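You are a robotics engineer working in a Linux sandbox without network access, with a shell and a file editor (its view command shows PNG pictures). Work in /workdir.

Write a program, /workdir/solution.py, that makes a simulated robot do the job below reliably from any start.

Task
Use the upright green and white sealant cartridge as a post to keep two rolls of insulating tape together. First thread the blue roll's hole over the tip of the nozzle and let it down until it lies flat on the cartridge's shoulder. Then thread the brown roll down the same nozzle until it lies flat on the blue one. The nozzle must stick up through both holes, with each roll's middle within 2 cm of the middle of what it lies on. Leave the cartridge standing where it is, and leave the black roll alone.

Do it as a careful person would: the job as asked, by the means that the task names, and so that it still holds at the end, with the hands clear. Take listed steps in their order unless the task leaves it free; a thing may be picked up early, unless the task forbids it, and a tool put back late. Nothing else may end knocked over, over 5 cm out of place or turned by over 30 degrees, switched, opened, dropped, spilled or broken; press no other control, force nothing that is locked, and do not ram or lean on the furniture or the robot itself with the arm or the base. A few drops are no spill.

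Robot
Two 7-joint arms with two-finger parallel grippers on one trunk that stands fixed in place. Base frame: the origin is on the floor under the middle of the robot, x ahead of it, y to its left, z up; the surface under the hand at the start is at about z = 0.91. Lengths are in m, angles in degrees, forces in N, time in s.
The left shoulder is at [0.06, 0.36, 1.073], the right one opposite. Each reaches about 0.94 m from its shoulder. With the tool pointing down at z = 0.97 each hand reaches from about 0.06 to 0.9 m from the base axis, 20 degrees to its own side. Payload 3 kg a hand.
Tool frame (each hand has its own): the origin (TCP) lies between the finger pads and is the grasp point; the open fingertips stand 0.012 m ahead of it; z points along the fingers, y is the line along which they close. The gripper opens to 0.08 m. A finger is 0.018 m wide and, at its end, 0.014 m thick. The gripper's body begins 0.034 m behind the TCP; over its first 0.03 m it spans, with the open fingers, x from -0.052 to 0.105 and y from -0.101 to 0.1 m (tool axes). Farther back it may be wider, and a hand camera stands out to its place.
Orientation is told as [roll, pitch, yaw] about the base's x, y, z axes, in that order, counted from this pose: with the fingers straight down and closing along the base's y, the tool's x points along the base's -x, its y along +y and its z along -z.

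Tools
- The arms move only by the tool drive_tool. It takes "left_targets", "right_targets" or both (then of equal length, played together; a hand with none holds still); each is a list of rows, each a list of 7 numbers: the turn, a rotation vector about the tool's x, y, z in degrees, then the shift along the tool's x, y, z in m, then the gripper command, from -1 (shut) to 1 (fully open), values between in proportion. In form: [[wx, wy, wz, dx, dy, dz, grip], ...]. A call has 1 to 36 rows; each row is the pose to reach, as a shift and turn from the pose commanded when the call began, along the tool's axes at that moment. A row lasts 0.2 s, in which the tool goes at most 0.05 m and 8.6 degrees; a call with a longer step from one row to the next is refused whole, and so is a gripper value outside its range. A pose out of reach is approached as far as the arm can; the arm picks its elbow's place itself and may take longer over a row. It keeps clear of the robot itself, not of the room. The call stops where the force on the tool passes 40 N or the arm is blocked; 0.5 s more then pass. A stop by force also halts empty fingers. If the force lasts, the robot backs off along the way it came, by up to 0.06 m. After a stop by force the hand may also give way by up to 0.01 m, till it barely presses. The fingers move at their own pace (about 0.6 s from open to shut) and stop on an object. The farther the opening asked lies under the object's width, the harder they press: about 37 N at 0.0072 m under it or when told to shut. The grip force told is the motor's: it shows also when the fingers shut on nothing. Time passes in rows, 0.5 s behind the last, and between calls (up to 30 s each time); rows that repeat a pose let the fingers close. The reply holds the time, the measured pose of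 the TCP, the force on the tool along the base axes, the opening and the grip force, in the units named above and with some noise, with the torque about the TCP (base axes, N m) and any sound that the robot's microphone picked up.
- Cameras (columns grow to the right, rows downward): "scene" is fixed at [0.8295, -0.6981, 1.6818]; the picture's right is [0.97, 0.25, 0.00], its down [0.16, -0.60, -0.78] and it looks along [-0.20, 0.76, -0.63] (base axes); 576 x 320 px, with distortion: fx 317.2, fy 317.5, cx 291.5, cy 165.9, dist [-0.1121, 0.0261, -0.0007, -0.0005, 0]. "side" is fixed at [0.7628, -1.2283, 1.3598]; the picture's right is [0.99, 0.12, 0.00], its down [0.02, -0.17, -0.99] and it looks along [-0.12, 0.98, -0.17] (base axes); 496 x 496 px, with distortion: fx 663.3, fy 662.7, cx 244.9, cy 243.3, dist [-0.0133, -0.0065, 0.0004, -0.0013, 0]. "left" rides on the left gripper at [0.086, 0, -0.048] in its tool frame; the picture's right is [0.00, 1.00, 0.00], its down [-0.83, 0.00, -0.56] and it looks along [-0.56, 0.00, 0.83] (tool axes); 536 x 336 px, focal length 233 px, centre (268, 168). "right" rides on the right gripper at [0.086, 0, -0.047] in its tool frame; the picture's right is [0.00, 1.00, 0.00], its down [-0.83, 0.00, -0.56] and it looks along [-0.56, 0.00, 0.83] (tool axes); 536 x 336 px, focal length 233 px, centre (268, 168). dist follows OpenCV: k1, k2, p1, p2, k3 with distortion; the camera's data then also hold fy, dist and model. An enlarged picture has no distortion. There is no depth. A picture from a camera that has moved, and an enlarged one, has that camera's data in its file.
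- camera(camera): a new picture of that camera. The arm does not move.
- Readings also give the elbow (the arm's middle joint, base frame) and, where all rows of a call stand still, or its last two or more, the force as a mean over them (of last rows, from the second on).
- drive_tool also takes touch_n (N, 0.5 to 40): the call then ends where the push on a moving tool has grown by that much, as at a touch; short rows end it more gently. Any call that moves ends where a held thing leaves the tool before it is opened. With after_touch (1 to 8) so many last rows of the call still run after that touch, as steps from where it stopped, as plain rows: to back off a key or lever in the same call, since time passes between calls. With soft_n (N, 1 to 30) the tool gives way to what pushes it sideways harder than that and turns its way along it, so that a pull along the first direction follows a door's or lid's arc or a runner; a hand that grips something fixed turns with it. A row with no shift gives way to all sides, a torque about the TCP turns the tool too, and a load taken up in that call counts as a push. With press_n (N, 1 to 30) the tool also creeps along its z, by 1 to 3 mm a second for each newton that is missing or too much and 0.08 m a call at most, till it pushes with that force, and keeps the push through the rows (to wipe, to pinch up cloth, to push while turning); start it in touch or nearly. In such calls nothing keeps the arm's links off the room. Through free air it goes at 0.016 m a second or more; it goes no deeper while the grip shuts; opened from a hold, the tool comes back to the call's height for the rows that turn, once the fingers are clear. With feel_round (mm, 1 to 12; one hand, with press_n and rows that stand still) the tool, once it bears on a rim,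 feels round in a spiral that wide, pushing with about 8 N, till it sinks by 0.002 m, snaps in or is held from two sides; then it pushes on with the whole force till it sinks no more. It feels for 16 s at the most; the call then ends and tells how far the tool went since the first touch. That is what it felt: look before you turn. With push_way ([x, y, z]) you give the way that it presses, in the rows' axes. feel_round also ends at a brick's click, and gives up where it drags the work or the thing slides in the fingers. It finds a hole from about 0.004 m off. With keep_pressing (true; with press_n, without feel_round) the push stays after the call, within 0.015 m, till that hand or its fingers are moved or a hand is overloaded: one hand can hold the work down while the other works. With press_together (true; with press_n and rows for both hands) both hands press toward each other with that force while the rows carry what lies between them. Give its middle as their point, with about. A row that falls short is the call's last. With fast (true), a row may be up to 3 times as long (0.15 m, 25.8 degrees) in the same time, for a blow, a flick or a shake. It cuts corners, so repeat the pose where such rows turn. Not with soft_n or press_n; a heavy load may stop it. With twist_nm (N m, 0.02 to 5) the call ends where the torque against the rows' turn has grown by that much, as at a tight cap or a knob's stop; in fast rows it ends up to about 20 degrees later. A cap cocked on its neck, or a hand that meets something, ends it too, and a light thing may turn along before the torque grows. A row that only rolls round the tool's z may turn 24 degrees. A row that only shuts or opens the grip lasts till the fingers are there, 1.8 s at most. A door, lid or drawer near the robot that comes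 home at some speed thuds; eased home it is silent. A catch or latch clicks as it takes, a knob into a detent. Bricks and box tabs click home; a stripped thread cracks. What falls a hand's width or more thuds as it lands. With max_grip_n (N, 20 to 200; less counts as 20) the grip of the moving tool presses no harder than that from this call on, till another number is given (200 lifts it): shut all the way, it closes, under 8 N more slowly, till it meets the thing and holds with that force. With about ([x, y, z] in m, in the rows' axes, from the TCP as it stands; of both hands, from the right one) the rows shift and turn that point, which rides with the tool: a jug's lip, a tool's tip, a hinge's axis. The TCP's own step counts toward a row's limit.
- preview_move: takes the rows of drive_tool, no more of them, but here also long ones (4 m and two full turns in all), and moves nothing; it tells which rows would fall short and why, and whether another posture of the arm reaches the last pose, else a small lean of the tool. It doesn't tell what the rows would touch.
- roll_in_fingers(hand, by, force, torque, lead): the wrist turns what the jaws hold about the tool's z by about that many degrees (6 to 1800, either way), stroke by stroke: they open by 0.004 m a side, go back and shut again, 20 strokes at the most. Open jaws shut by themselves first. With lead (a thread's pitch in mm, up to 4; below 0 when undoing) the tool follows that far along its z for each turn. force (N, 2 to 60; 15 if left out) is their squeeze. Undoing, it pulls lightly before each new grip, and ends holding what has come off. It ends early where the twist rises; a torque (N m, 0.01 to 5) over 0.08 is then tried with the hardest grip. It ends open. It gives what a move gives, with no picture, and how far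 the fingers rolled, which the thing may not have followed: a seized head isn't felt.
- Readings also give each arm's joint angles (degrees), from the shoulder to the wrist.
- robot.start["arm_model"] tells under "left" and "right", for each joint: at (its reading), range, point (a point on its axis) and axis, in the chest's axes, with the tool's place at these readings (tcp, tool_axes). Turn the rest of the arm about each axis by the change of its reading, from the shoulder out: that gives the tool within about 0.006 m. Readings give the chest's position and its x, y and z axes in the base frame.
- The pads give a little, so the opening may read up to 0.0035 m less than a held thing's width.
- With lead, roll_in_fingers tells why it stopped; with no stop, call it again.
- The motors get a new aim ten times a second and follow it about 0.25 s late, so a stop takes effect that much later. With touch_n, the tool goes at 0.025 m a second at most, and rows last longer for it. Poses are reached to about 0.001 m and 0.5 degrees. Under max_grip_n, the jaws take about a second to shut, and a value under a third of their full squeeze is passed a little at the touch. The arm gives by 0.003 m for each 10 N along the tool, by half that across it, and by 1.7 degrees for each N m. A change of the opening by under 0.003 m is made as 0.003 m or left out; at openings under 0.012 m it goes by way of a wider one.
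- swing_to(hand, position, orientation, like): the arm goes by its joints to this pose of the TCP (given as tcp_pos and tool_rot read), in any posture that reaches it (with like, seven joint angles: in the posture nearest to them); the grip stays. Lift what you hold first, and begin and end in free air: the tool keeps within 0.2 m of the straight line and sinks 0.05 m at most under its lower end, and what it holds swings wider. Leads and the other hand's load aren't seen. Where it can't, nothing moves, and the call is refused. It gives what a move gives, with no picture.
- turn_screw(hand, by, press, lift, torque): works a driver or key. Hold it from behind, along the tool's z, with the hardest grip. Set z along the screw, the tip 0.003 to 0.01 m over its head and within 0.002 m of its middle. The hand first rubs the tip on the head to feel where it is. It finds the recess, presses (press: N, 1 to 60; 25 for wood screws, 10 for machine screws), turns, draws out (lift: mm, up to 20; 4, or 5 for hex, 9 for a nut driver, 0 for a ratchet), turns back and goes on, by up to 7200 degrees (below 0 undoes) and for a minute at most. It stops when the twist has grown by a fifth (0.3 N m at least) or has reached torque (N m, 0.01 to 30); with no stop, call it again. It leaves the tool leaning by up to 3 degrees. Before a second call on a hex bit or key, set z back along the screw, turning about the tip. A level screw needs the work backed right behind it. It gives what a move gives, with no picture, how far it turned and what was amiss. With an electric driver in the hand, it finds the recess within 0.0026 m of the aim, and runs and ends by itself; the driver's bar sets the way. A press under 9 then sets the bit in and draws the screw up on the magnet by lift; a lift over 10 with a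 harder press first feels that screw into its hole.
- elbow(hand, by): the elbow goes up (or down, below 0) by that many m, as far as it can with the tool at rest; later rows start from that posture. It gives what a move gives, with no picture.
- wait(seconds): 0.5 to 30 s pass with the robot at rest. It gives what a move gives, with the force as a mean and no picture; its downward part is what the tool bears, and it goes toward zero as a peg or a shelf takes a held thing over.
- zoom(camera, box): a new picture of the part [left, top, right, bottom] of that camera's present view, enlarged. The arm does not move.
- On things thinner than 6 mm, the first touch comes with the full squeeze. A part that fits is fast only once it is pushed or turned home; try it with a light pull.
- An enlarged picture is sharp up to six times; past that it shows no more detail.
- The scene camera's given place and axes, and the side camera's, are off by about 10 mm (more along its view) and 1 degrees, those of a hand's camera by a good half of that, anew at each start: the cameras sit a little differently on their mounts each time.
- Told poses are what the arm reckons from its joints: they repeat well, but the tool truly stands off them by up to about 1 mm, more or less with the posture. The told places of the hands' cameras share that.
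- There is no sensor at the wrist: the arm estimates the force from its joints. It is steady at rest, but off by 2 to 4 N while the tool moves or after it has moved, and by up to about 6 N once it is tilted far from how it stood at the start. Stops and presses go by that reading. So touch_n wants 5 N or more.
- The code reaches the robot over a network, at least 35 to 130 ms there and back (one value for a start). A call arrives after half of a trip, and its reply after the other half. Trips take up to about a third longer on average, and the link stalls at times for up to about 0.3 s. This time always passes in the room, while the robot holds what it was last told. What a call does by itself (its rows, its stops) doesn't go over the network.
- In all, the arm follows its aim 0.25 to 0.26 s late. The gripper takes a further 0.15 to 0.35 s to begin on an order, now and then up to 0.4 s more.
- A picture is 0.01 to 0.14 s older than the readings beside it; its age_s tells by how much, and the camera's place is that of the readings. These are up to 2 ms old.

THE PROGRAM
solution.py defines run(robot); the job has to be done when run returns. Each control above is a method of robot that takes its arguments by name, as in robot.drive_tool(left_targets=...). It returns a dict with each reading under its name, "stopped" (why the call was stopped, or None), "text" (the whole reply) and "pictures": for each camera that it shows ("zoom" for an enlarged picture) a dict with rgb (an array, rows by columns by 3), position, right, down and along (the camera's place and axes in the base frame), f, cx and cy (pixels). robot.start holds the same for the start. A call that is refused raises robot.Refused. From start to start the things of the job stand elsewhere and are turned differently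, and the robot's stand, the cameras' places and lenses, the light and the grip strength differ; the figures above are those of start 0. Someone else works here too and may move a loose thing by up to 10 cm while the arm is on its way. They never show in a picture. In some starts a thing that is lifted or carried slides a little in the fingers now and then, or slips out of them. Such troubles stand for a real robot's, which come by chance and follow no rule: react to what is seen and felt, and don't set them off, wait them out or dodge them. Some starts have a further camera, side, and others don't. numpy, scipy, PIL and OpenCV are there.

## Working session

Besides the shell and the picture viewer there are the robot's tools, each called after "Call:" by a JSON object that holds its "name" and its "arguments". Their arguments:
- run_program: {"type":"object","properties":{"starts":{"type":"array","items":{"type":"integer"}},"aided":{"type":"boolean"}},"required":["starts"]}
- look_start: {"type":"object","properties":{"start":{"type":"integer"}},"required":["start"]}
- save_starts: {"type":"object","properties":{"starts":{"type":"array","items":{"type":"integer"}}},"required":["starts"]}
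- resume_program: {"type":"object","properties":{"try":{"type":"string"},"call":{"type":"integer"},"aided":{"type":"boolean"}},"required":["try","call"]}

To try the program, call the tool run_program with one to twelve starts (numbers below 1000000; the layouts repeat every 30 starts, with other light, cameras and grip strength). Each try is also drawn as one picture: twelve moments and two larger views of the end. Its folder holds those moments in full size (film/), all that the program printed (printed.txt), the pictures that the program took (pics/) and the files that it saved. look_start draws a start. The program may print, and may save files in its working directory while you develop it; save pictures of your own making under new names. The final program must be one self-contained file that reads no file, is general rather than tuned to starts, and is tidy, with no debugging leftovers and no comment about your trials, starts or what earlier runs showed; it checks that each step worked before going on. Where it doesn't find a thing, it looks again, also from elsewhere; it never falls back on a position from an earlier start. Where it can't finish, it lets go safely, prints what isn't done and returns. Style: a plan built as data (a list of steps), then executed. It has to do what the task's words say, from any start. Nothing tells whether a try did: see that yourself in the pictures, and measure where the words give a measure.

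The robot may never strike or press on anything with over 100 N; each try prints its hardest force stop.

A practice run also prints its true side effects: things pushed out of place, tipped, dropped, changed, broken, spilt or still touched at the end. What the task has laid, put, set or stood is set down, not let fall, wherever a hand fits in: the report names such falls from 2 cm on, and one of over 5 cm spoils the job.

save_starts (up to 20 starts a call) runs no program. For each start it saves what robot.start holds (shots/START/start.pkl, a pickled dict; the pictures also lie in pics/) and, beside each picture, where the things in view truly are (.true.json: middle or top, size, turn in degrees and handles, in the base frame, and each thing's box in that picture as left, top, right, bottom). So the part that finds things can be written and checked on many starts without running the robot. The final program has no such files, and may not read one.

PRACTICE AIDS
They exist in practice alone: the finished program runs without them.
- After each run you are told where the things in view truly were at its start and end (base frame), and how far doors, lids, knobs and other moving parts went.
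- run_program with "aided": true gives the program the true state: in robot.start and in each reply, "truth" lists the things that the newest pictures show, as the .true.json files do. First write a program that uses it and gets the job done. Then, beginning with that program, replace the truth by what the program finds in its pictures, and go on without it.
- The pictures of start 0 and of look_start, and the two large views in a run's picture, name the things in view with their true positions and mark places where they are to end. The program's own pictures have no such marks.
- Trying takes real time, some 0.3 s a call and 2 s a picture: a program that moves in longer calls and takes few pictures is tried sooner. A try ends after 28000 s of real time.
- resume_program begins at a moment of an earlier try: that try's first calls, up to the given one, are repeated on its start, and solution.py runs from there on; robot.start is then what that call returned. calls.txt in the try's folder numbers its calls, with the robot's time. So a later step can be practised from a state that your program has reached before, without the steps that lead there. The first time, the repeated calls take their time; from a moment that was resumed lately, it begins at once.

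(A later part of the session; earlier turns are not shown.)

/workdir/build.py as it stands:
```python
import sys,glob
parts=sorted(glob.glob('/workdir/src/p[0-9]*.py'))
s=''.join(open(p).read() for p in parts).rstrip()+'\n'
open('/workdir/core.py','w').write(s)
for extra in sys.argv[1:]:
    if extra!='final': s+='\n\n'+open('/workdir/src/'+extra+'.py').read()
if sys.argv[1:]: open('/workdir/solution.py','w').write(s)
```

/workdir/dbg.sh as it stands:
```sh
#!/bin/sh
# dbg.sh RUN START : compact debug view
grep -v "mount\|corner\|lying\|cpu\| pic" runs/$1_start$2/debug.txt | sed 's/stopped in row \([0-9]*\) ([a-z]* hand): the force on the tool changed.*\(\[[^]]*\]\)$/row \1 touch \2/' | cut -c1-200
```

```bash
cd /workdir && for d in runs/034_*; do echo "== $d"; grep -B12 "ACCEPT" $d/debug.txt | grep "HOLD\|roll b\|ACCEPT\|grip 0.08" | cut -c1-140; done; echo; grep -v "mount\|lying\|cpu" runs/034_start367/debug.txt | head -40 | cut -c1-160; ./dbg.sh 034 388 | tail -42
```

```text
== runs/034_start247
     HOLD 0.87 [ 2.2  0.  -5.9] 50.5 err [-0.4  0.6  0.9] 1/2
     HOLD 0.87 [ 2.4  0.  -5.8] 50.5 err [0.2 0.3 0.7] 0/1
  grip 0.080 t=36.9 w 79.7 F 0.1 z 1143.7 [-7.2  0.4  3.3] [-0.4  0.9  2.7] gap 12.4
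     roll blue [ 1.6  0.6 -0.1] 2/1
ACCEPT? blue [-0.8  0.5 -0.1] tilt 1.8
     HOLD 0.83 [ 2.7  0.1 -5.5] 51.7 err [-0.3  0.8  0.2] 0/1
     HOLD 0.85 [ 2.8  0.  -5.3] 51.5 err [-0.1  0.3  0.9] 0/1
  grip 0.080 t=69.5 w 80.1 F 0.1 z 1161.1 [-4.  -0.4  2. ] [ 0.2 -0.1  1.9] gap 14.9
     roll brown [0.4 1.5 1.6] 2/1
ACCEPT? brown [-0.6  0.5  1.6] tilt 2.0
== runs/034_start337
     HOLD 0.93 [ 2.7  0.1 -6.6] 47.7 err [0.3 0.3 0.8] 0/4
     HOLD 0.93 [ 2.8  0.1 -6.6] 47.6 err [0.2 0.1 0. ] 0/4
  grip 0.080 t=35.8 w 80.0 F 0.0 z 1144.7 [2.4 0.9 3.6] [0.9 1.6 1.2] gap 6.7
     roll blue [-1.5  0.5  0.3] 2/2
ACCEPT? blue [-4.6 -0.1  0.3] tilt 2.1
     HOLD 0.95 [ 3.1  0.2 -5.5] 48.8 err [-0.4 -0.2 -0.1] 1/2
     HOLD 0.91 [ 3.1  0.2 -5.5] 48.1 err [ 0.  -0.2  0.3] 1/3
  grip 0.080 t=70.1 w 80.0 F 0.1 z 1162.6 [2.  0.  4.3] [2.3 0.6 2.2] gap 6.7
     roll brown [-1.2  0.5  0.7] 3/2
ACCEPT? brown [-6.7  0.8  0.7] tilt 2.8
== runs/034_start362
     HOLD 0.96 [ 2.8  0.  -8.2] 51.8 err [-0.3 -0.3  0.7] 1/1
     HOLD 0.93 [ 2.8 -0.1 -8.3] 52.3 err [0.6 0.2 0.6] 1/1
     HOLD 0.94 [ 2.8 -0.1 -8.2] 52.2 err [-0.1  0.4  0.1] 0/0
  grip 0.080 t=78.2 w 80.1 F 0.0 z 1145.0 [-0.9  0.9  0.7] [ 2.1  0.8 -2.4] gap 13.7
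     roll blue [ 0.1 -1.   0.1] 1/2
ACCEPT? blue [ 0.2 -4.   0.1] tilt 0.7
     HOLD 0.89 [ 1.9 -0.  -5.8] 52.4 err [-0.   0.1  0.7] 1/1
     HOLD 0.91 [ 1.9 -0.1 -5.8] 52.2 err [0.7 0.4 0.1] 0/0
     HOLD 0.92 [ 1.8 -0.  -5.8] 52.1 err [ 0.3 -0.1  0.5] 0/0
  grip 0.080 t=113.3 w 80.1 F 0.1 z 1161.6 [ 2.6  0.6 -0.3] [ 2.8 -0.4 -2.8] gap 13.0
     roll brown [ 0.2 -0.1  0.1] 1/1
ACCEPT? brown [ 0.2 -3.   0.1] tilt 1.3
== runs/034_start367
     HOLD 0.91 [ 3.  -0.2 -6.2] 51.4 err [-0.1 -0.8  0.8] 1/2
     HOLD 0.90 [ 2.9 -0.1 -6.2] 51.5 err [ 0.6 -1.1  0.9] 0/1
  grip 0.080 t=38.7 w 80.0 F 0.1 z 1143.2 [-0.6 -1.  -1.2] [-3.1 -1.  -1.6] gap 13.2
     roll blue [-1.8 -0.4 -1.6] 1/2
ACCEPT? blue [-3.1  1.6 -1.6] tilt 1.1
     HOLD 0.88 [ 2.4 -0.  -5.7] 51.3 err [-0.  -1.8  0.8] 0/1
     HOLD 0.87 [ 2.5 -0.1 -5.6] 51.0 err [-0.  -1.3  1.2] 0/1
  grip 0.080 t=70.1 w 80.0 F 0.0 z 1162.1 [-0.8 -0.6  0.1] [-0.7 -0.8 -0.9] gap 12.4
     roll brown [-1.5 -0.6 -1.3] 1/1
ACCEPT? brown [-4.2  0.6 -1.3] tilt 0.9
== runs/034_start371
     HOLD 0.90 [ 2.5 -0.1 -5.6] 49.1 err [-0.1 -1.   1.2] 18/15
     HOLD 0.90 [ 2.5 -0.1 -5.7] 49.4 err [ 0.7 -0.3  0.1] 1/4
  grip 0.080 t=38.0 w 79.6 F 0.0 z 1143.4 [0.5 0.3 2.6] [ 0.5 -1.8  1.2] gap 1.4
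     roll blue [-0.  -2.2  1.2] 1/2
ACCEPT? blue [-2.2 -3.9  1.2] tilt 0.9
     HOLD 0.89 [ 3.   0.  -5.2] 49.6 err [ 0.4 -1.8  1.1] 18/16
     HOLD 0.92 [ 2.9 -0.  -5.2] 49.7 err [ 0.5 -1.6  1.6] 0/2
  grip 0.080 t=73.0 w 79.6 F 0.1 z 1239.5 [-0.7  0.7 -0.2] [-1.1 -0.2 -0.5] gap 99.5
     roll brown [-0.2 -2.1  1.3] 1/1
ACCEPT? brown [-4.  -5.   1.3] tilt 0.7
== runs/034_start372
     HOLD 0.90 [ 2.8  0.1 -6.4] 49.9 err [ 0.1  0.1 -0.4] 1/3
     HOLD 0.90 [ 2.9  0.1 -6.4] 49.8 err [ 0.2  0.2 -0.4] 0/3
  grip 0.080 t=76.1 w 79.5 F 0.1 z 1142.4 [-0.9  0.1  1.8] [-1.2  0.2  0.5] gap 9.6
     roll blue [1.  0.3 0.4] 0/0
ACCEPT? blue [ 0.7 -0.6  0.4] tilt 0.4
     HOLD 0.87 [ 2.5  0.1 -6.2] 50.2 err [-0.1 -0.1 -0.2] 1/1
     HOLD 0.91 [ 3.2  0.1 -9. ] 51.5 err [-0.4  0.5 -0.4] 1/4
     HOLD 0.92 [ 3.3  0.1 -9. ] 52.0 err [ 0.4  0.2 -0.7] 1/3
  grip 0.080 t=124.0 w 80.0 F 0.1 z 1164.3 [-1.3  1.2  0.2] [-1.4  1.1  0.1] gap 15.5
     roll brown [0.6 0.4 0.3] 1/0
ACCEPT? brown [ 0.4 -0.7  0.3] tilt 0.6
== runs/034_start382
     HOLD 0.94 [ 3.1 -0.2 -6. ] 51.4 err [ 0.4  1.  -0.5] 0/0
     HOLD 0.95 [ 3.1 -0.3 -6. ] 51.3 err [ 0.  -0.1  0.3] 0/0
  grip 0.080 t=37.5 w 80.0 F 0.0 z 1142.4 [0.2 1.1 3.8] [-1.3  0.2  1.1] gap 10.3
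     roll blue [-1.1 -0.5 -0.2] 2/2
ACCEPT? blue [-1.  -5.3 -0.2] tilt 1.7
     HOLD 0.95 [ 2.8 -0.2 -5.4] 52.4 err [ 0.2  0.5 -0.1] 1/0
     HOLD 0.92 [ 2.8 -0.3 -5.3] 52.2 err [ 0.1  0.8 -0.1] 0/1
     HOLD 0.92 [ 2.9 -0.2 -5.3] 51.7 err [-0.2  0.5  0.2] 1/1
  grip 0.080 t=102.4 w 79.7 F 0.1 z 1161.0 [-1.8 -1.   0.8] [-1.8 -1.   0.6] gap 9.8
     roll brown [-1.6 -0.2 -0.3] 3/2
ACCEPT? brown [-0.7 -3.6 -0.3] tilt 2.7
== runs/034_start388
     HOLD 0.93 [ 1.8 -0.1 -5.9] 52.3 err [-0.9 -1.   1. ] 16/16
     HOLD 0.94 [ 1.8 -0.1 -5.9] 51.8 err [-0.2 -0.5  0.5] 1/0
  grip 0.080 t=52.7 w 79.6 F 0.0 z 1143.2 [ 2.1 -1.   1.6] [1.9 0.3 0.3] gap 15.5
     roll blue [-0.5 -0.6 -0.3] 2/3
ACCEPT? blue [-3.5  2.6 -0.3] tilt 1.7
     HOLD 0.96 [ 3.2 -0.1 -9.4] 63.5 err [-0.6 -0.5 -0. ] 16/18
     HOLD 0.95 [ 3.2 -0.2 -9.4] 63.2 err [-0.9 -0.9  1. ] 0/3
  grip 0.080 t=97.7 w 79.6 F 0.0 z 1165.5 [ 2.3 -1.2  2. ] [ 2.8 -0.3  0.1] gap 21.5
     roll brown [-2.  -0.8  1.1] 1/2
ACCEPT? brown [-1.6 -0.4  1.1] tilt 0.7
== runs/034_start397
     HOLD 0.84 [ 2.3 -0.1 -5.5] 49.5 err [ 0.1 -1.   0.3] 1/3
     HOLD 0.88 [ 2.1 -0.1 -5.3] 49.0 err [-0.  -0.2  0.4] 1/2
  grip 0.080 t=38.4 w 79.5 F 0.1 z 1143.1 [-8.6  1.4 -0.7] [-0.4  1.3 -2.1] gap 10.1
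     roll blue [ 0.2 -0.4 -0.4] 1/1
ACCEPT? blue [-2.1  1.2 -0.4] tilt 0.8
     HOLD 0.92 [ 2.8 -0.2 -6.1] 49.5 err [-0.1 -0.5  0.5] 0/2
     HOLD 0.81 [ 2.7 -0.1 -6. ] 49.5 err [ 0.  -0.4  0.2] 0/2
  grip 0.080 t=73.7 w 79.5 F 0.1 z 1161.8 [-0.1  1.3 -0.6] [-0.2  0.9 -2.2] gap 8.4
     roll brown [ 0.4  0.1 -0.4] 1/1
ACCEPT? brown [-2.9  0.8 -0.4] tilt 0.7
== runs/034_start427
     HOLD 0.89 [ 1.7 -0.1 -6.1] 48.7 err [-0.1 -0.2 -0.1] 0/3
     HOLD 0.87 [ 1.9 -0.2 -6.1] 48.9 err [-0.2 -0.5 -0.2] 0/3
  grip 0.080 t=36.1 w 80.0 F 0.1 z 1143.2 [ 1.4 -0.7  4. ] [ 1.2 -1.3  2.8] gap 6.9
     roll blue [-0.2  0.2  0.2] 2/2
ACCEPT? blue [-3.8  0.7  0.2] tilt 1.6
     HOLD 0.88 [ 2.2 -0.1 -6.2] 49.4 err [-0.5 -0.8  0.2] 1/2
     HOLD 0.86 [ 2.2 -0.1 -6.1] 49.4 err [ 0.7 -0.2  0.2] 0/3
  grip 0.080 t=72.6 w 80.0 F 0.2 z 1162.0 [ 0.9 -0.8  4.9] [ 0.7 -0.9  3. ] gap 8.5
     roll brown [-0.5  0.9  1. ] 2/1
ACCEPT? brown [-3.8  0.2  1. ] tilt 2.0

 pic0 scene survey t=0.0
 pic1 right survey t=0.0
 pic2 left survey t=0.0
     corner 0.74 [359.7  63.4   0.8] gaps [ 38.3 263.3]
     cart 0.75 [18.6  3.8]
     cart 0.72 [12.9  2.7]
PLAN r52 cost 20.5 15>0 post n=9 foot [  9.  -18.1] lean 9 entry [  46.9  -35.4   -4.   152.6  -61.7   27.2 -104.4]
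 pic3 right approach t=8.3
     roll blue [-4.2 -1.1  0.5] 0/0
     cart 0.54 [-13.7   0.8]
     corner 0.87 [359.7  60.8   0.7] gaps [ 64.6 262.6]
>> approach Setback: the cartridge stands elsewhere now
PLAN r52 cost 17.3 12>-12 post n=9 foot [  9.  -18.2] lean 0 entry [  51.4  -36.9   -5.1  152.9  -63.    32.8 -100.6]
 pic4 right approach t=13.6
     roll blue [-4.3 -1.   0.5] 0/0
     cart 0.65 [-15.6   0.9]
     corner 0.97 [359.7  61.5   0.6] gaps [ 66.  262.2]
 pic5 right approach t=16.5
     roll blue [-1.  -0.7  0.5] 0/0
     corner 0.72 [359.7  62.5  -0.1] gaps [ 63.  257.1]
 pic6 right approach t=18.3
     roll blue [ 0.1 -0.6  0.5] 0/0
     corner 1.00 [359.7  64.1  -0.7] gaps [ 60.3 252.8]
 pic7 scene approach t=18.3
     cart 0.70 [17.9  3.2]
  grip 0.056 t=22.2 w 66.2 F 22.8 z 925.9 [-1.4  0.2  0.1] [-1.3  0.4  0. ] gap 23.9
 pic8 right carry t=23.4
     HOLD 0.96 [ 3.  -0.  -5.9] 52.3 err [ 0.2 -0.3  0.8] 0/0
 pic9 right thread t=27.5
     HOLD 0.91 [ 3.  -0.2 -5.8] 50.6 err [ 0.1 -0.8  1.4] 1/0
     cart 0.79 [-0.2 -0.8]
     corner 0.85 [344.4  64.2  -0.4] gaps [ 30.8 256.9]
 pic10 right thread t=31.8
     HOLD 0.91 [ 3.  -0.2 -6.2] 51.4 err [-0.1 -0.8  0.8] 1/2
     nozzle 1.00 [-1.8 -1. ]
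 pic11 right set_down t=36.2
     HOLD 0.90 [ 2.9 -0.1 -6.2] 51.5 err [ 0.6 -1.1  0.9] 0/1
  grip 0.080 t=38.7 w 80.0 F 0.1 z 1143.2 [-0.6 -1.  -1.2] [-3.1 -1.  -1.6] gap 13.2
 pic12 right inspect t=41.8
     roll blue [-1.8 -0.4 -1.6] 1/2
     cart 0.75 [0.  0.4]
ACCEPT? blue [-3.5  2.6 -0.3] tilt 1.7
PLAN l56 cost 27.5 -20>-18 post n=9 foot [  9.  -20.1] lean 17 entry [  85.7   34.5  -55.3   96.3   21.     9.9 -169.3]
   drift [  85.7   34.5  -55.3   96.3   21.     9.9 -169.3] [-2.1 -1.6  2.4  0.4 -6.5 -0.8  4.6]
     roll brown [-0.8  0.5  0.5] 0/0
     cart 0.74 [1.1 0.4]
   dls dev approach [  73.3   45.1  -39.6   98.7   18.8   -6.7 -164. ] [-0.3 -0.3 -0.3  0.4 -4.7 -0.1  4.3]
     roll brown [-0.4 -0.3  0.5] 0/0
     cart 0.65 [ 0.9 -0.1]
     roll brown [-0.5 -0.4  0.5] 0/0
     cart 0.76 [ 0.5 -0.3]
  grip 0.056 t=67.5 w 66.4 F 34.1 z 929.5 [2.2 0.2 1.3] [ 2.3 -0.1  1.8] gap 17.9
   STOP carry 68.8 drive_tool stopped in row 3 (left hand): the held thing left the tool; the commanded pose is now the measured one [ 1.9 -1.5  0.9] 
      q [  69.7   50.3  -37.4   95.8   11.8   -9.  -155.8]
>> carry Setback: the brown roll slipped out of the fingers
  grip 0.080 t=70.2 w 79.6 F 0.1 z 964.6 [ 1.9 -1.5  0.9] [ 2.  -1.5  0.9] gap 39.1
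     search brown 0.95 [-0.4  0.4  0.5] 0/0
     roll brown [-0.4  0.4  0.5] 0/0
     cart 0.80 [1.6 0.5]
PLAN l56 cost 26.7 -25>-18 post n=9 foot [  9.  -20.1] lean 17 entry [ 104.7   23.3  -67.3  114.9   20.1    2.3 -174.6]
   drift [ 104.7   23.3  -67.3  114.9   20.1    2.3 -174.6] [-1.  -1.3  0.6  0.5 -6.4 -0.4  5. ]
     roll brown [-0.3  0.5  0.5] 0/0
     cart 0.75 [1.4 0.4]
   dls dev approach [  70.2   38.4  -32.8  106.    16.5  -12.1 -169.8] [ 0.3  0.  -1.1  0.3 -4.4 -0.   4.4]
     roll brown [-0.2 -0.4  0.5] 0/0
     cart 0.59 [ 1.2 -0. ]
     roll brown [-0.3 -0.7  0.5] 0/0
     cart 0.76 [ 1.9 -3.3]
  grip 0.056 t=84.2 w 66.8 F 33.5 z 930.0 [1.8 0.2 1.4] [ 1.9 -0.3  1.2] gap 18.8
     HOLD 0.95 [ 2.7 -0.2 -9.7] 58.2 err [-1.  -0.7  0.8] 2/2
   dls dev carry [  41.4   50.9  -24.3   88.6    4.8  -13.  -161.7] [ 0.2  0.1 -1.1  0.1 -4.  -0.   4.4]
     HOLD 0.95 [ 3.1 -0.2 -9.6] 62.2 err [-0.2 -0.9  1.1] 4/3
     cart 0.77 [-0.1 -0.8]
   dls dev thread [  51.6   42.2  -41.6   82.9    5.7  -14.4 -158.4] [ 0.4  0.2 -1.9  0.1 -5.2 -0.   5.9]
     HOLD 0.96 [ 3.2 -0.1 -9.4] 63.5 err [-0.6 -0.5 -0. ] 16/18
     nozzle 0.82 [ 0.6 -0.5]
     HOLD 0.95 [ 3.2 -0.2 -9.4] 63.2 err [-0.9 -0.9  1. ] 0/3
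  grip 0.080 t=97.7 w 79.6 F 0.0 z 1165.5 [ 2.3 -1.2  2. ] [ 2.8 -0.3  0.1] gap 21.5
     roll brown [-2.  -0.8  1.1] 1/2
     cart 0.80 [ 0.1 -0.2]
ACCEPT? brown [-1.6 -0.4  1.1] tilt 0.7
>> judge Done: both rolls lie on the cartridge, with the nozzle through their holes.
```

```bash
cd /workdir && python3 build.py final && awk 'length>120{print FILENAME": "FNR}' solution.py; cp solution.py old/final_b.py; cp -r src old/src_v4; md5sum solution.py
```

```text
a54fbcf5621c613c314fa29da5c84153  solution.py
```

Call:
{"name": "run_program", "arguments": {"starts": [480,481,482,483,484,485,486,487,488,489,490,491]}}

```text
start 480: the program ran to its end; ended at 184 s after 119 calls; force stops 0; side effects: none; picture: runs/035_start480/film.png
truly, at the start (base frame, m): roll of insulating tape middle [0.491, 0.107, 0.919], turned -79.0 degrees; caulk cartridge middle [0.891, -0.021, 1.051], turned 11.0 degrees; roll of insulating tape middle [0.731, -0.216, 0.919], turned 52.0 degrees
truly, at the end (base frame, m): roll of insulating tape middle [0.892, -0.021, 1.136], turned -83.0 degrees; caulk cartridge middle [0.891, -0.021, 1.051], turned 11.0 degrees; roll of insulating tape middle [0.891, -0.022, 1.155], turned 148.0 degrees; roll of insulating tape middle [0.833, -0.131, 0.919], turned -90.0 degrees
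Setback: the blue roll slipped out of the fingers
Setback: the brown roll slipped out of the fingers
Setback: the brown roll slipped out of the fingers
Done: both rolls lie on the cartridge, with the nozzle through their holes.

start 481: the program ran to its end; ended at 148 s after 88 calls; force stops 0; side effects: none; picture: runs/035_start481/film.png
truly, at the start (base frame, m): roll of insulating tape middle [0.425, 0.175, 0.919], turned 177.0 degrees; caulk cartridge middle [0.629, -0.013, 1.051], turned 16.0 degrees; roll of insulating tape middle [0.615, -0.158, 0.919], turned -172.0 degrees
truly, at the end (base frame, m): roll of insulating tape middle [0.628, -0.014, 1.136], turned 124.0 degrees; caulk cartridge middle [0.629, -0.013, 1.051], turned 16.0 degrees; roll of insulating tape middle [0.629, -0.014, 1.155], turned -134.0 degrees; roll of insulating tape middle [0.735, -0.08, 0.919], turned -90.0 degrees
Done: both rolls lie on the cartridge, with the nozzle through their holes.

start 482: the program ran to its end; ended at 78 s after 54 calls; force stops 0; side effects: none; picture: runs/035_start482/film.png
truly, at the start (base frame, m): roll of insulating tape middle [0.451, 0.443, 0.919], turned -70.0 degrees; caulk cartridge middle [0.359, 0.483, 1.051], turned -39.0 degrees; roll of insulating tape middle [0.246, 0.174, 0.919], turned 31.0 degrees
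truly, at the end (base frame, m): roll of insulating tape middle [0.36, 0.479, 1.136], turned -75.0 degrees; caulk cartridge middle [0.359, 0.483, 1.051], turned -39.0 degrees; roll of insulating tape middle [0.361, 0.479, 1.155], turned -59.0 degrees; roll of insulating tape middle [0.446, 0.22, 0.919], turned -90.0 degrees
Done: both rolls lie on the cartridge, with the nozzle through their holes.

start 483: the program ran to its end; ended at 70 s after 49 calls; force stops 0; side effects: none; picture: runs/035_start483/film.png
truly, at the start (base frame, m): roll of insulating tape middle [0.662, 0.017, 0.919], turned 119.0 degrees; caulk cartridge middle [0.774, 0.015, 1.051], turned -173.0 degrees; roll of insulating tape middle [0.462, -0.179, 0.919], turned -46.0 degrees
truly, at the end (base frame, m): roll of insulating tape middle [0.775, 0.016, 1.136], turned 122.0 degrees; caulk cartridge middle [0.774, 0.015, 1.051], turned -173.0 degrees; roll of insulating tape middle [0.775, 0.015, 1.155], turned -101.0 degrees; roll of insulating tape middle [0.72, -0.18, 0.919], turned -90.0 degrees
Done: both rolls lie on the cartridge, with the nozzle through their holes.

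start 484: the program ran to its end; ended at 78 s after 56 calls; force stops 0; side effects: none; picture: runs/035_start484/film.png
truly, at the start (base frame, m): roll of insulating tape middle [0.79, 0.189, 0.919], turned -65.0 degrees; caulk cartridge middle [0.938, 0.186, 1.051], turned 87.0 degrees; roll of insulating tape middle [0.784, -0.071, 0.919], turned -51.0 degrees
truly, at the end (base frame, m): roll of insulating tape middle [0.938, 0.188, 1.136], turned -82.0 degrees; caulk cartridge middle [0.938, 0.186, 1.051], turned 87.0 degrees; roll of insulating tape middle [0.938, 0.187, 1.155], turned -3.0 degrees; roll of insulating tape middle [0.903, 0.02, 0.919], turned -90.0 degrees
Done: both rolls lie on the cartridge, with the nozzle through their holes.

start 485: the program ran to its end; ended at 80 s after 54 calls; force stops 0; side effects: none; picture: runs/035_start485/film.png
truly, at the start (base frame, m): roll of insulating tape middle [0.706, 0.114, 0.919], turned -157.0 degrees; caulk cartridge middle [0.811, 0.144, 1.051], turned -95.0 degrees; roll of insulating tape middle [0.56, -0.006, 0.919], turned 128.0 degrees
truly, at the end (base frame, m): roll of insulating tape middle [0.812, 0.144, 1.136], turned -167.0 degrees; caulk cartridge middle [0.811, 0.144, 1.051], turned -95.0 degrees; roll of insulating tape middle [0.811, 0.142, 1.155], turned 120.0 degrees; roll of insulating tape middle [0.759, -0.08, 0.919], turned -90.0 degrees
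Done: both rolls lie on the cartridge, with the nozzle through their holes.

start 486: the program ran to its end; ended at 221 s after 106 calls; force stops 0; side effects: none; picture: runs/035_start486/film.png
truly, at the start (base frame, m): roll of insulating tape middle [0.881, 0.048, 0.919], turned 33.0 degrees; caulk cartridge middle [0.671, -0.04, 1.051], turned 56.0 degrees; roll of insulating tape middle [0.591, -0.183, 0.919], turned 89.0 degrees
truly, at the end (base frame, m): roll of insulating tape middle [0.671, -0.04, 1.136], turned 35.0 degrees; caulk cartridge middle [0.671, -0.04, 1.051], turned 56.0 degrees; roll of insulating tape middle [0.671, -0.041, 1.155], turned 142.0 degrees
Setback: the way on is not clear
Setback: the brown roll slipped out of the fingers
Done: both rolls lie on the cartridge, with the nozzle through their holes.

start 487: the program ran to its end; ended at 126 s after 100 calls; force stops 0; side effects: none; picture: runs/035_start487/film.png
truly, at the start (base frame, m): roll of insulating tape middle [0.419, -0.05, 0.919], turned -179.0 degrees; caulk cartridge middle [0.917, -0.196, 1.051], turned 3.0 degrees; roll of insulating tape middle [0.543, -0.292, 0.919], turned 44.0 degrees
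truly, at the end (base frame, m): roll of insulating tape middle [0.914, -0.196, 1.136], turned 165.0 degrees; caulk cartridge middle [0.917, -0.196, 1.051], turned 3.0 degrees; roll of insulating tape middle [0.913, -0.196, 1.155], turned 95.0 degrees; roll of insulating tape middle [0.843, -0.23, 0.919], turned -90.0 degrees
Setback: the blue roll slipped out of the fingers
Setback: the brown roll slipped out of the fingers
Setback: the brown roll slipped out of the fingers
Done: both rolls lie on the cartridge, with the nozzle through their holes.

start 488: the program ran to its end; ended at 74 s after 53 calls; force stops 0; side effects: none; picture: runs/035_start488/film.png
truly, at the start (base frame, m): roll of insulating tape middle [0.85, 0.312, 0.919], turned -94.0 degrees; caulk cartridge middle [0.793, 0.425, 1.051], turned -116.0 degrees; roll of insulating tape middle [0.722, 0.209, 0.919], turned -22.0 degrees
truly, at the end (base frame, m): roll of insulating tape middle [0.792, 0.425, 1.136], turned -81.0 degrees; caulk cartridge middle [0.793, 0.425, 1.051], turned -116.0 degrees; roll of insulating tape middle [0.792, 0.424, 1.155], turned -12.0 degrees; roll of insulating tape middle [0.851, 0.17, 0.919], turned -90.0 degrees
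Done: both rolls lie on the cartridge, with the nozzle through their holes.

start 489: the program ran to its end; ended at 73 s after 52 calls; force stops 0; side effects: none; picture: runs/035_start489/film.png
truly, at the start (base frame, m): roll of insulating tape middle [0.637, 0.02, 0.919], turned -85.0 degrees; caulk cartridge middle [0.728, 0.146, 1.051], turned 123.0 degrees; roll of insulating tape middle [0.465, -0.068, 0.919], turned -41.0 degrees
truly, at the end (base frame, m): roll of insulating tape middle [0.728, 0.143, 1.136], turned -66.0 degrees; caulk cartridge middle [0.728, 0.146, 1.051], turned 123.0 degrees; roll of insulating tape middle [0.727, 0.145, 1.155], turned -34.0 degrees; roll of insulating tape middle [0.7, -0.116, 0.919], turned -90.0 degrees
Done: both rolls lie on the cartridge, with the nozzle through their holes.

start 490: the program ran to its end; ended at 126 s after 79 calls; force stops 0; side effects: none; picture: runs/035_start490/film.png
truly, at the start (base frame, m): roll of insulating tape middle [0.695, 0.1, 0.919], turned 134.0 degrees; caulk cartridge middle [0.827, -0.068, 1.051], turned 34.0 degrees; roll of insulating tape middle [0.721, -0.028, 0.919], turned -142.0 degrees
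truly, at the end (base frame, m): roll of insulating tape middle [0.828, -0.069, 1.136], turned 112.0 degrees; caulk cartridge middle [0.827, -0.068, 1.051], turned 34.0 degrees; roll of insulating tape middle [0.828, -0.068, 1.155], turned -130.0 degrees; roll of insulating tape middle [0.95, -0.09, 0.919], turned -90.0 degrees
Setback: the blue roll slipped out of the fingers
Setback: the blue roll slipped out of the fingers
Done: both rolls lie on the cartridge, with the nozzle through their holes.

start 491: the program ran to its end; ended at 68 s after 52 calls; force stops 0; side effects: none; picture: runs/035_start491/film.png
truly, at the start (base frame, m): roll of insulating tape middle [0.792, 0.141, 0.919], turned 95.0 degrees; caulk cartridge middle [0.895, 0.278, 1.051], turned 143.0 degrees; roll of insulating tape middle [0.655, 0.097, 0.919], turned 127.0 degrees
truly, at the end (base frame, m): roll of insulating tape middle [0.893, 0.277, 1.136], turned 100.0 degrees; caulk cartridge middle [0.895, 0.278, 1.051], turned 143.0 degrees; roll of insulating tape middle [0.892, 0.275, 1.155], turned 109.0 degrees; roll of insulating tape middle [0.958, 0.02, 0.919], turned -90.0 degrees
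Done: both rolls lie on the cartridge, with the nozzle through their holes.
```

Call:
{"name": "run_program", "arguments": {"starts": [492,493,494,495,496,497,498,499,500,501,502,503]}}

```text
start 492: the program ran to its end; ended at 90 s after 67 calls; force stops 0; side effects: none; picture: runs/036_start492/film.png
truly, at the start (base frame, m): roll of insulating tape middle [0.636, -0.149, 0.919], turned 157.0 degrees; caulk cartridge middle [0.793, -0.255, 1.051], turned -64.0 degrees; roll of insulating tape middle [0.587, -0.277, 0.919], turned -158.0 degrees
truly, at the end (base frame, m): roll of insulating tape middle [0.792, -0.256, 1.136], turned 104.0 degrees; caulk cartridge middle [0.793, -0.255, 1.051], turned -64.0 degrees; roll of insulating tape middle [0.793, -0.255, 1.155], turned 165.0 degrees; roll of insulating tape middle [0.628, -0.458, 0.919], turned -135.0 degrees
Setback: the brown roll slipped out of the fingers
Done: both rolls lie on the cartridge, with the nozzle through their holes.

start 493: the program ran to its end; ended at 74 s after 49 calls; force stops 0; side effects: none; picture: runs/036_start493/film.png
truly, at the start (base frame, m): roll of insulating tape middle [0.712, -0.064, 0.919], turned -117.0 degrees; caulk cartridge middle [0.697, 0.033, 1.051], turned -36.0 degrees; roll of insulating tape middle [0.48, -0.111, 0.919], turned 147.0 degrees
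truly, at the end (base frame, m): roll of insulating tape middle [0.696, 0.033, 1.136], turned -99.0 degrees; caulk cartridge middle [0.697, 0.033, 1.051], turned -36.0 degrees; roll of insulating tape middle [0.696, 0.032, 1.155], turned 103.0 degrees; roll of insulating tape middle [0.739, -0.18, 0.919], turned -90.0 degrees
Done: both rolls lie on the cartridge, with the nozzle through their holes.

start 494: the program ran to its end; ended at 73 s after 54 calls; force stops 0; side effects: none; picture: runs/036_start494/film.png
truly, at the start (base frame, m): roll of insulating tape middle [0.711, 0.189, 0.919], turned 116.0 degrees; caulk cartridge middle [0.862, 0.117, 1.051], turned 3.0 degrees; roll of insulating tape middle [0.809, -0.12, 0.919], turned 158.0 degrees
truly, at the end (base frame, m): roll of insulating tape middle [0.865, 0.121, 1.136], turned 75.0 degrees; caulk cartridge middle [0.862, 0.117, 1.051], turned 2.0 degrees; roll of insulating tape middle [0.866, 0.122, 1.155], turned -139.0 degrees; roll of insulating tape middle [0.85, 0.013, 0.919], turned -90.0 degrees
Done: both rolls lie on the cartridge, with the nozzle through their holes.

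start 495: the program ran to its end; ended at 81 s after 57 calls; force stops 0; side effects: none; picture: runs/036_start495/film.png
truly, at the start (base frame, m): roll of insulating tape middle [0.635, 0.081, 0.919], turned -152.0 degrees; caulk cartridge middle [0.891, 0.14, 1.051], turned 113.0 degrees; roll of insulating tape middle [0.528, -0.139, 0.919], turned 172.0 degrees
truly, at the end (base frame, m): roll of insulating tape middle [0.891, 0.141, 1.136], turned -180.0 degrees; caulk cartridge middle [0.891, 0.14, 1.051], turned 113.0 degrees; roll of insulating tape middle [0.891, 0.14, 1.155], turned -121.0 degrees; roll of insulating tape middle [0.878, -0.03, 0.919], turned -90.0 degrees
Done: both rolls lie on the cartridge, with the nozzle through their holes.

start 496: the program ran to its end; ended at 111 s after 58 calls; force stops 0; side effects: none; picture: runs/036_start496/film.png
truly, at the start (base frame, m): roll of insulating tape middle [0.904, 0.084, 0.919], turned -146.0 degrees; caulk cartridge middle [0.886, -0.063, 1.051], turned 6.0 degrees; roll of insulating tape middle [0.798, -0.043, 0.919], turned 139.0 degrees
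truly, at the end (base frame, m): roll of insulating tape middle [0.884, -0.062, 1.136], turned -178.0 degrees; caulk cartridge middle [0.886, -0.063, 1.051], turned 6.0 degrees; roll of insulating tape middle [0.886, -0.063, 1.155], turned 141.0 degrees; roll of insulating tape middle [1.05, -0.125, 0.919], turned -90.0 degrees
Done: both rolls lie on the cartridge, with the nozzle through their holes.

start 497: the program ran to its end; ended at 76 s after 53 calls; force stops 0; side effects: none; picture: runs/036_start497/film.png
truly, at the start (base frame, m): roll of insulating tape middle [0.857, 0.035, 0.919], turned 22.0 degrees; caulk cartridge middle [0.661, 0.036, 1.051], turned -19.0 degrees; roll of insulating tape middle [0.631, -0.077, 0.919], turned -45.0 degrees
truly, at the end (base frame, m): roll of insulating tape middle [0.661, 0.034, 1.136], turned 62.0 degrees; caulk cartridge middle [0.661, 0.036, 1.051], turned -19.0 degrees; roll of insulating tape middle [0.661, 0.034, 1.155], turned -50.0 degrees; roll of insulating tape middle [0.886, -0.08, 0.919], turned -90.0 degrees
Done: both rolls lie on the cartridge, with the nozzle through their holes.

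start 498: the program ran to its end; ended at 93 s after 67 calls; force stops 0; side effects: none; picture: runs/036_start498/film.png
truly, at the start (base frame, m): roll of insulating tape middle [0.787, 0.011, 0.919], turned 7.0 degrees; caulk cartridge middle [0.877, -0.109, 1.051], turned -92.0 degrees; roll of insulating tape middle [0.63, -0.186, 0.919], turned -89.0 degrees
truly, at the end (base frame, m): roll of insulating tape middle [0.877, -0.109, 1.136], turned -13.0 degrees; caulk cartridge middle [0.877, -0.109, 1.051], turned -92.0 degrees; roll of insulating tape middle [0.877, -0.11, 1.155], turned -58.0 degrees; roll of insulating tape middle [0.828, -0.303, 0.919], turned -135.0 degrees
Setback: the blue roll slipped out of the fingers
Done: both rolls lie on the cartridge, with the nozzle through their holes.

start 499: the program ran to its end; ended at 149 s after 78 calls; force stops 0; side effects: none; picture: runs/036_start499/film.png
truly, at the start (base frame, m): roll of insulating tape middle [0.735, 0.123, 0.919], turned -128.0 degrees; caulk cartridge middle [0.598, -0.034, 1.051], turned 163.0 degrees; roll of insulating tape middle [0.496, -0.038, 0.919], turned -64.0 degrees
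truly, at the end (base frame, m): roll of insulating tape middle [0.598, -0.035, 1.136], turned -103.0 degrees; caulk cartridge middle [0.598, -0.034, 1.051], turned 163.0 degrees; roll of insulating tape middle [0.597, -0.035, 1.155], turned -71.0 degrees
Done: both rolls lie on the cartridge, with the nozzle through their holes.

start 500: the program ran to its end; ended at 80 s after 57 calls; force stops 0; side effects: none; picture: runs/036_start500/film.png
truly, at the start (base frame, m): roll of insulating tape middle [0.432, 0.0, 0.919], turned 163.0 degrees; caulk cartridge middle [0.863, -0.073, 1.051], turned -94.0 degrees; roll of insulating tape middle [0.503, -0.125, 0.919], turned -131.0 degrees
truly, at the end (base frame, m): roll of insulating tape middle [0.863, -0.072, 1.136], turned -159.0 degrees; caulk cartridge middle [0.863, -0.073, 1.051], turned -94.0 degrees; roll of insulating tape middle [0.862, -0.072, 1.155], turned -86.0 degrees; roll of insulating tape middle [0.769, -0.08, 0.919], turned -90.0 degrees
Done: both rolls lie on the cartridge, with the nozzle through their holes.

start 501: the program ran to its end; ended at 82 s after 57 calls; force stops 0; side effects: none; picture: runs/036_start501/film.png
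truly, at the start (base frame, m): roll of insulating tape middle [0.648, 0.096, 0.919], turned 156.0 degrees; caulk cartridge middle [0.874, 0.02, 1.051], turned -32.0 degrees; roll of insulating tape middle [0.603, -0.167, 0.919], turned 178.0 degrees
truly, at the end (base frame, m): roll of insulating tape middle [0.874, 0.02, 1.136], turned 159.0 degrees; caulk cartridge middle [0.874, 0.02, 1.051], turned -32.0 degrees; roll of insulating tape middle [0.873, 0.022, 1.155], turned -110.0 degrees; roll of insulating tape middle [0.81, -0.08, 0.919], turned -90.0 degrees
Done: both rolls lie on the cartridge, with the nozzle through their holes.

start 502: the program ran to its end; ended at 109 s after 74 calls; force stops 0; side effects: none; picture: runs/036_start502/film.png
truly, at the start (base frame, m): roll of insulating tape middle [0.724, 0.271, 0.919], turned 118.0 degrees; caulk cartridge middle [0.82, 0.383, 1.051], turned 171.0 degrees; roll of insulating tape middle [0.628, 0.038, 0.919], turned -39.0 degrees
truly, at the end (base frame, m): roll of insulating tape middle [0.82, 0.38, 1.136], turned 110.0 degrees; caulk cartridge middle [0.82, 0.383, 1.051], turned 171.0 degrees; roll of insulating tape middle [0.82, 0.378, 1.155], turned 34.0 degrees; roll of insulating tape middle [0.873, 0.12, 0.919], turned -90.0 degrees
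Done: both rolls lie on the cartridge, with the nozzle through their holes.

start 503: the program ran to its end; ended at 93 s after 56 calls; force stops 0; side effects: none; picture: runs/036_start503/film.png
truly, at the start (base frame, m): roll of insulating tape middle [0.837, 0.099, 0.919], turned -53.0 degrees; caulk cartridge middle [0.482, -0.021, 1.051], turned -153.0 degrees; roll of insulating tape middle [0.678, -0.208, 0.919], turned -115.0 degrees
truly, at the end (base frame, m): roll of insulating tape middle [0.482, -0.02, 1.136], turned 16.0 degrees; caulk cartridge middle [0.482, -0.021, 1.051], turned -153.0 degrees; roll of insulating tape middle [0.482, -0.021, 1.155], turned 123.0 degrees; roll of insulating tape middle [0.834, -0.13, 0.919], turned -90.0 degrees
Done: both rolls lie on the cartridge, with the nozzle through their holes.
```

```bash
cd /workdir && md5sum solution.py old/final_b.py && wc -l solution.py && ls
```

```text
a54fbcf5621c613c314fa29da5c84153  solution.py
a54fbcf5621c613c314fa29da5c84153  old/final_b.py
1597 solution.py
b2.sh
build.py
core.py
core2.py
core_old.py
dbg.sh
feas.py
kin.py
ly.pkl
mont.py
old
pics
room0.py
rooms0.pkl
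rooms1.pkl
runs
shots
show.py
solution.py
src
start0
t_19.py
t_28.py
t_ball.py
t_blk.py
t_blk2.py
t_c306.py
t_calib.py
t_cart.py
t_cd.py
t_col.py
t_cor.py
t_cor2.py
t_cs.py
t_cs2.py
t_depth.py
t_draw.py
t_find.py
t_fol.py
t_fold.py
t_fp.py
t_h2.py
t_h3.py
t_h4.py
t_hard.py
t_hard2.py
t_hold.py
t_hook.py
t_hook2.py
t_hook3.py
t_hook4.py
t_l6.py
t_l6b.py
t_l6c.py
t_ly.py
t_m2.py
t_mount.py
t_mv.py
t_noz.py
t_nz2.py
t_pad.py
t_pass.py
t_plan.py
t_post.py
t_r10.py
t_r11.py
t_r12.py
t_r13.py
t_r2.py
t_r3.py
t_r4.py
t_r5.py
t_r6.py
t_r7.py
t_r8.py
t_r9.py
t_radii.py
t_relay.py
t_rolls.py
t_rt.py
t_search.py
t_st.py
t_sur.py
t_v2.py
t_wall.py
tab.py
tl.py
util.py
v
vis.py
```

Call:
{"name": "run_program", "arguments": {"starts": [504,505,506,507,508,509]}}

```text
start 504: the program ran to its end; ended at 86 s after 55 calls; force stops 0; side effects: none; picture: runs/037_start504/film.png
truly, at the start (base frame, m): roll of insulating tape middle [0.461, 0.643, 0.919], turned -18.0 degrees; caulk cartridge middle [0.587, 0.523, 1.051], turned 165.0 degrees; roll of insulating tape middle [0.598, 0.664, 0.919], turned -11.0 degrees
truly, at the end (base frame, m): roll of insulating tape middle [0.587, 0.523, 1.136], turned -68.0 degrees; caulk cartridge middle [0.587, 0.523, 1.051], turned 165.0 degrees; roll of insulating tape middle [0.587, 0.523, 1.155], turned 4.0 degrees; roll of insulating tape middle [0.719, 0.606, 0.919], turned -45.0 degrees
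Done: both rolls lie on the cartridge, with the nozzle through their holes.

start 505: the program ran to its end; ended at 79 s after 54 calls; force stops 0; side effects: none; picture: runs/037_start505/film.png
truly, at the start (base frame, m): roll of insulating tape middle [0.718, -0.613, 0.919], turned -68.0 degrees; caulk cartridge middle [0.648, -0.557, 1.051], turned 146.0 degrees; roll of insulating tape middle [0.481, -0.711, 0.919], turned 116.0 degrees
truly, at the end (base frame, m): roll of insulating tape middle [0.647, -0.556, 1.136], turned -73.0 degrees; caulk cartridge middle [0.648, -0.557, 1.051], turned 146.0 degrees; roll of insulating tape middle [0.648, -0.556, 1.155], turned 101.0 degrees; roll of insulating tape middle [0.62, -0.723, 0.919], turned -135.0 degrees
Done: both rolls lie on the cartridge, with the nozzle through their holes.

start 506: the program ran to its end; ended at 99 s after 65 calls; force stops 0; side effects: none; picture: runs/037_start506/film.png
truly, at the start (base frame, m): roll of insulating tape middle [0.794, 0.073, 0.919], turned -172.0 degrees; caulk cartridge middle [0.5, -0.186, 1.051], turned 47.0 degrees; roll of insulating tape middle [0.652, -0.142, 0.919], turned -51.0 degrees
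truly, at the end (base frame, m): roll of insulating tape middle [0.5, -0.185, 1.136], turned -99.0 degrees; caulk cartridge middle [0.5, -0.186, 1.051], turned 47.0 degrees; roll of insulating tape middle [0.5, -0.185, 1.155], turned -62.0 degrees; roll of insulating tape middle [0.805, -0.13, 0.919], turned -90.0 degrees
Done: both rolls lie on the cartridge, with the nozzle through their holes.

start 507: the program ran to its end; ended at 142 s after 84 calls; force stops 0; side effects: none; picture: runs/037_start507/film.png
truly, at the start (base frame, m): roll of insulating tape middle [0.747, 0.154, 0.919], turned 132.0 degrees; caulk cartridge middle [0.765, 0.006, 1.051], turned -146.0 degrees; roll of insulating tape middle [0.705, -0.131, 0.919], turned 7.0 degrees
truly, at the end (base frame, m): roll of insulating tape middle [0.763, 0.007, 1.136], turned 123.0 degrees; caulk cartridge middle [0.765, 0.006, 1.051], turned -146.0 degrees; roll of insulating tape middle [0.765, 0.006, 1.155], turned 10.0 degrees
Setback: the blue roll lies differently now
Setback: the blue roll slipped out of the fingers
Done: both rolls lie on the cartridge, with the nozzle through their holes.

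start 508: the program ran to its end; ended at 113 s after 85 calls; force stops 0; side effects: none; picture: runs/037_start508/film.png
truly, at the start (base frame, m): roll of insulating tape middle [0.777, 0.014, 0.919], turned 62.0 degrees; caulk cartridge middle [0.925, 0.027, 1.051], turned 83.0 degrees; roll of insulating tape middle [0.703, -0.133, 0.919], turned -119.0 degrees
truly, at the end (base frame, m): roll of insulating tape middle [0.923, 0.027, 1.136], turned 29.0 degrees; caulk cartridge middle [0.925, 0.027, 1.051], turned 83.0 degrees; roll of insulating tape middle [0.925, 0.026, 1.155], turned -125.0 degrees; roll of insulating tape middle [0.887, -0.08, 0.919], turned -90.0 degrees
Setback: the blue roll slipped out of the fingers
Setback: the brown roll slipped out of the fingers
Done: both rolls lie on the cartridge, with the nozzle through their holes.

start 509: the program ran to its end; ended at 68 s after 52 calls; force stops 0; side effects: none; picture: runs/037_start509/film.png
truly, at the start (base frame, m): roll of insulating tape middle [0.792, -0.048, 0.919], turned -117.0 degrees; caulk cartridge middle [0.909, -0.086, 1.051], turned -5.0 degrees; roll of insulating tape middle [0.787, -0.179, 0.919], turned 29.0 degrees
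truly, at the end (base frame, m): roll of insulating tape middle [0.909, -0.085, 1.136], turned -107.0 degrees; caulk cartridge middle [0.909, -0.086, 1.051], turned -5.0 degrees; roll of insulating tape middle [0.909, -0.085, 1.155], turned 80.0 degrees; roll of insulating tape middle [1.05, -0.123, 0.919], turned -90.0 degrees
Done: both rolls lie on the cartridge, with the nozzle through their holes.
```

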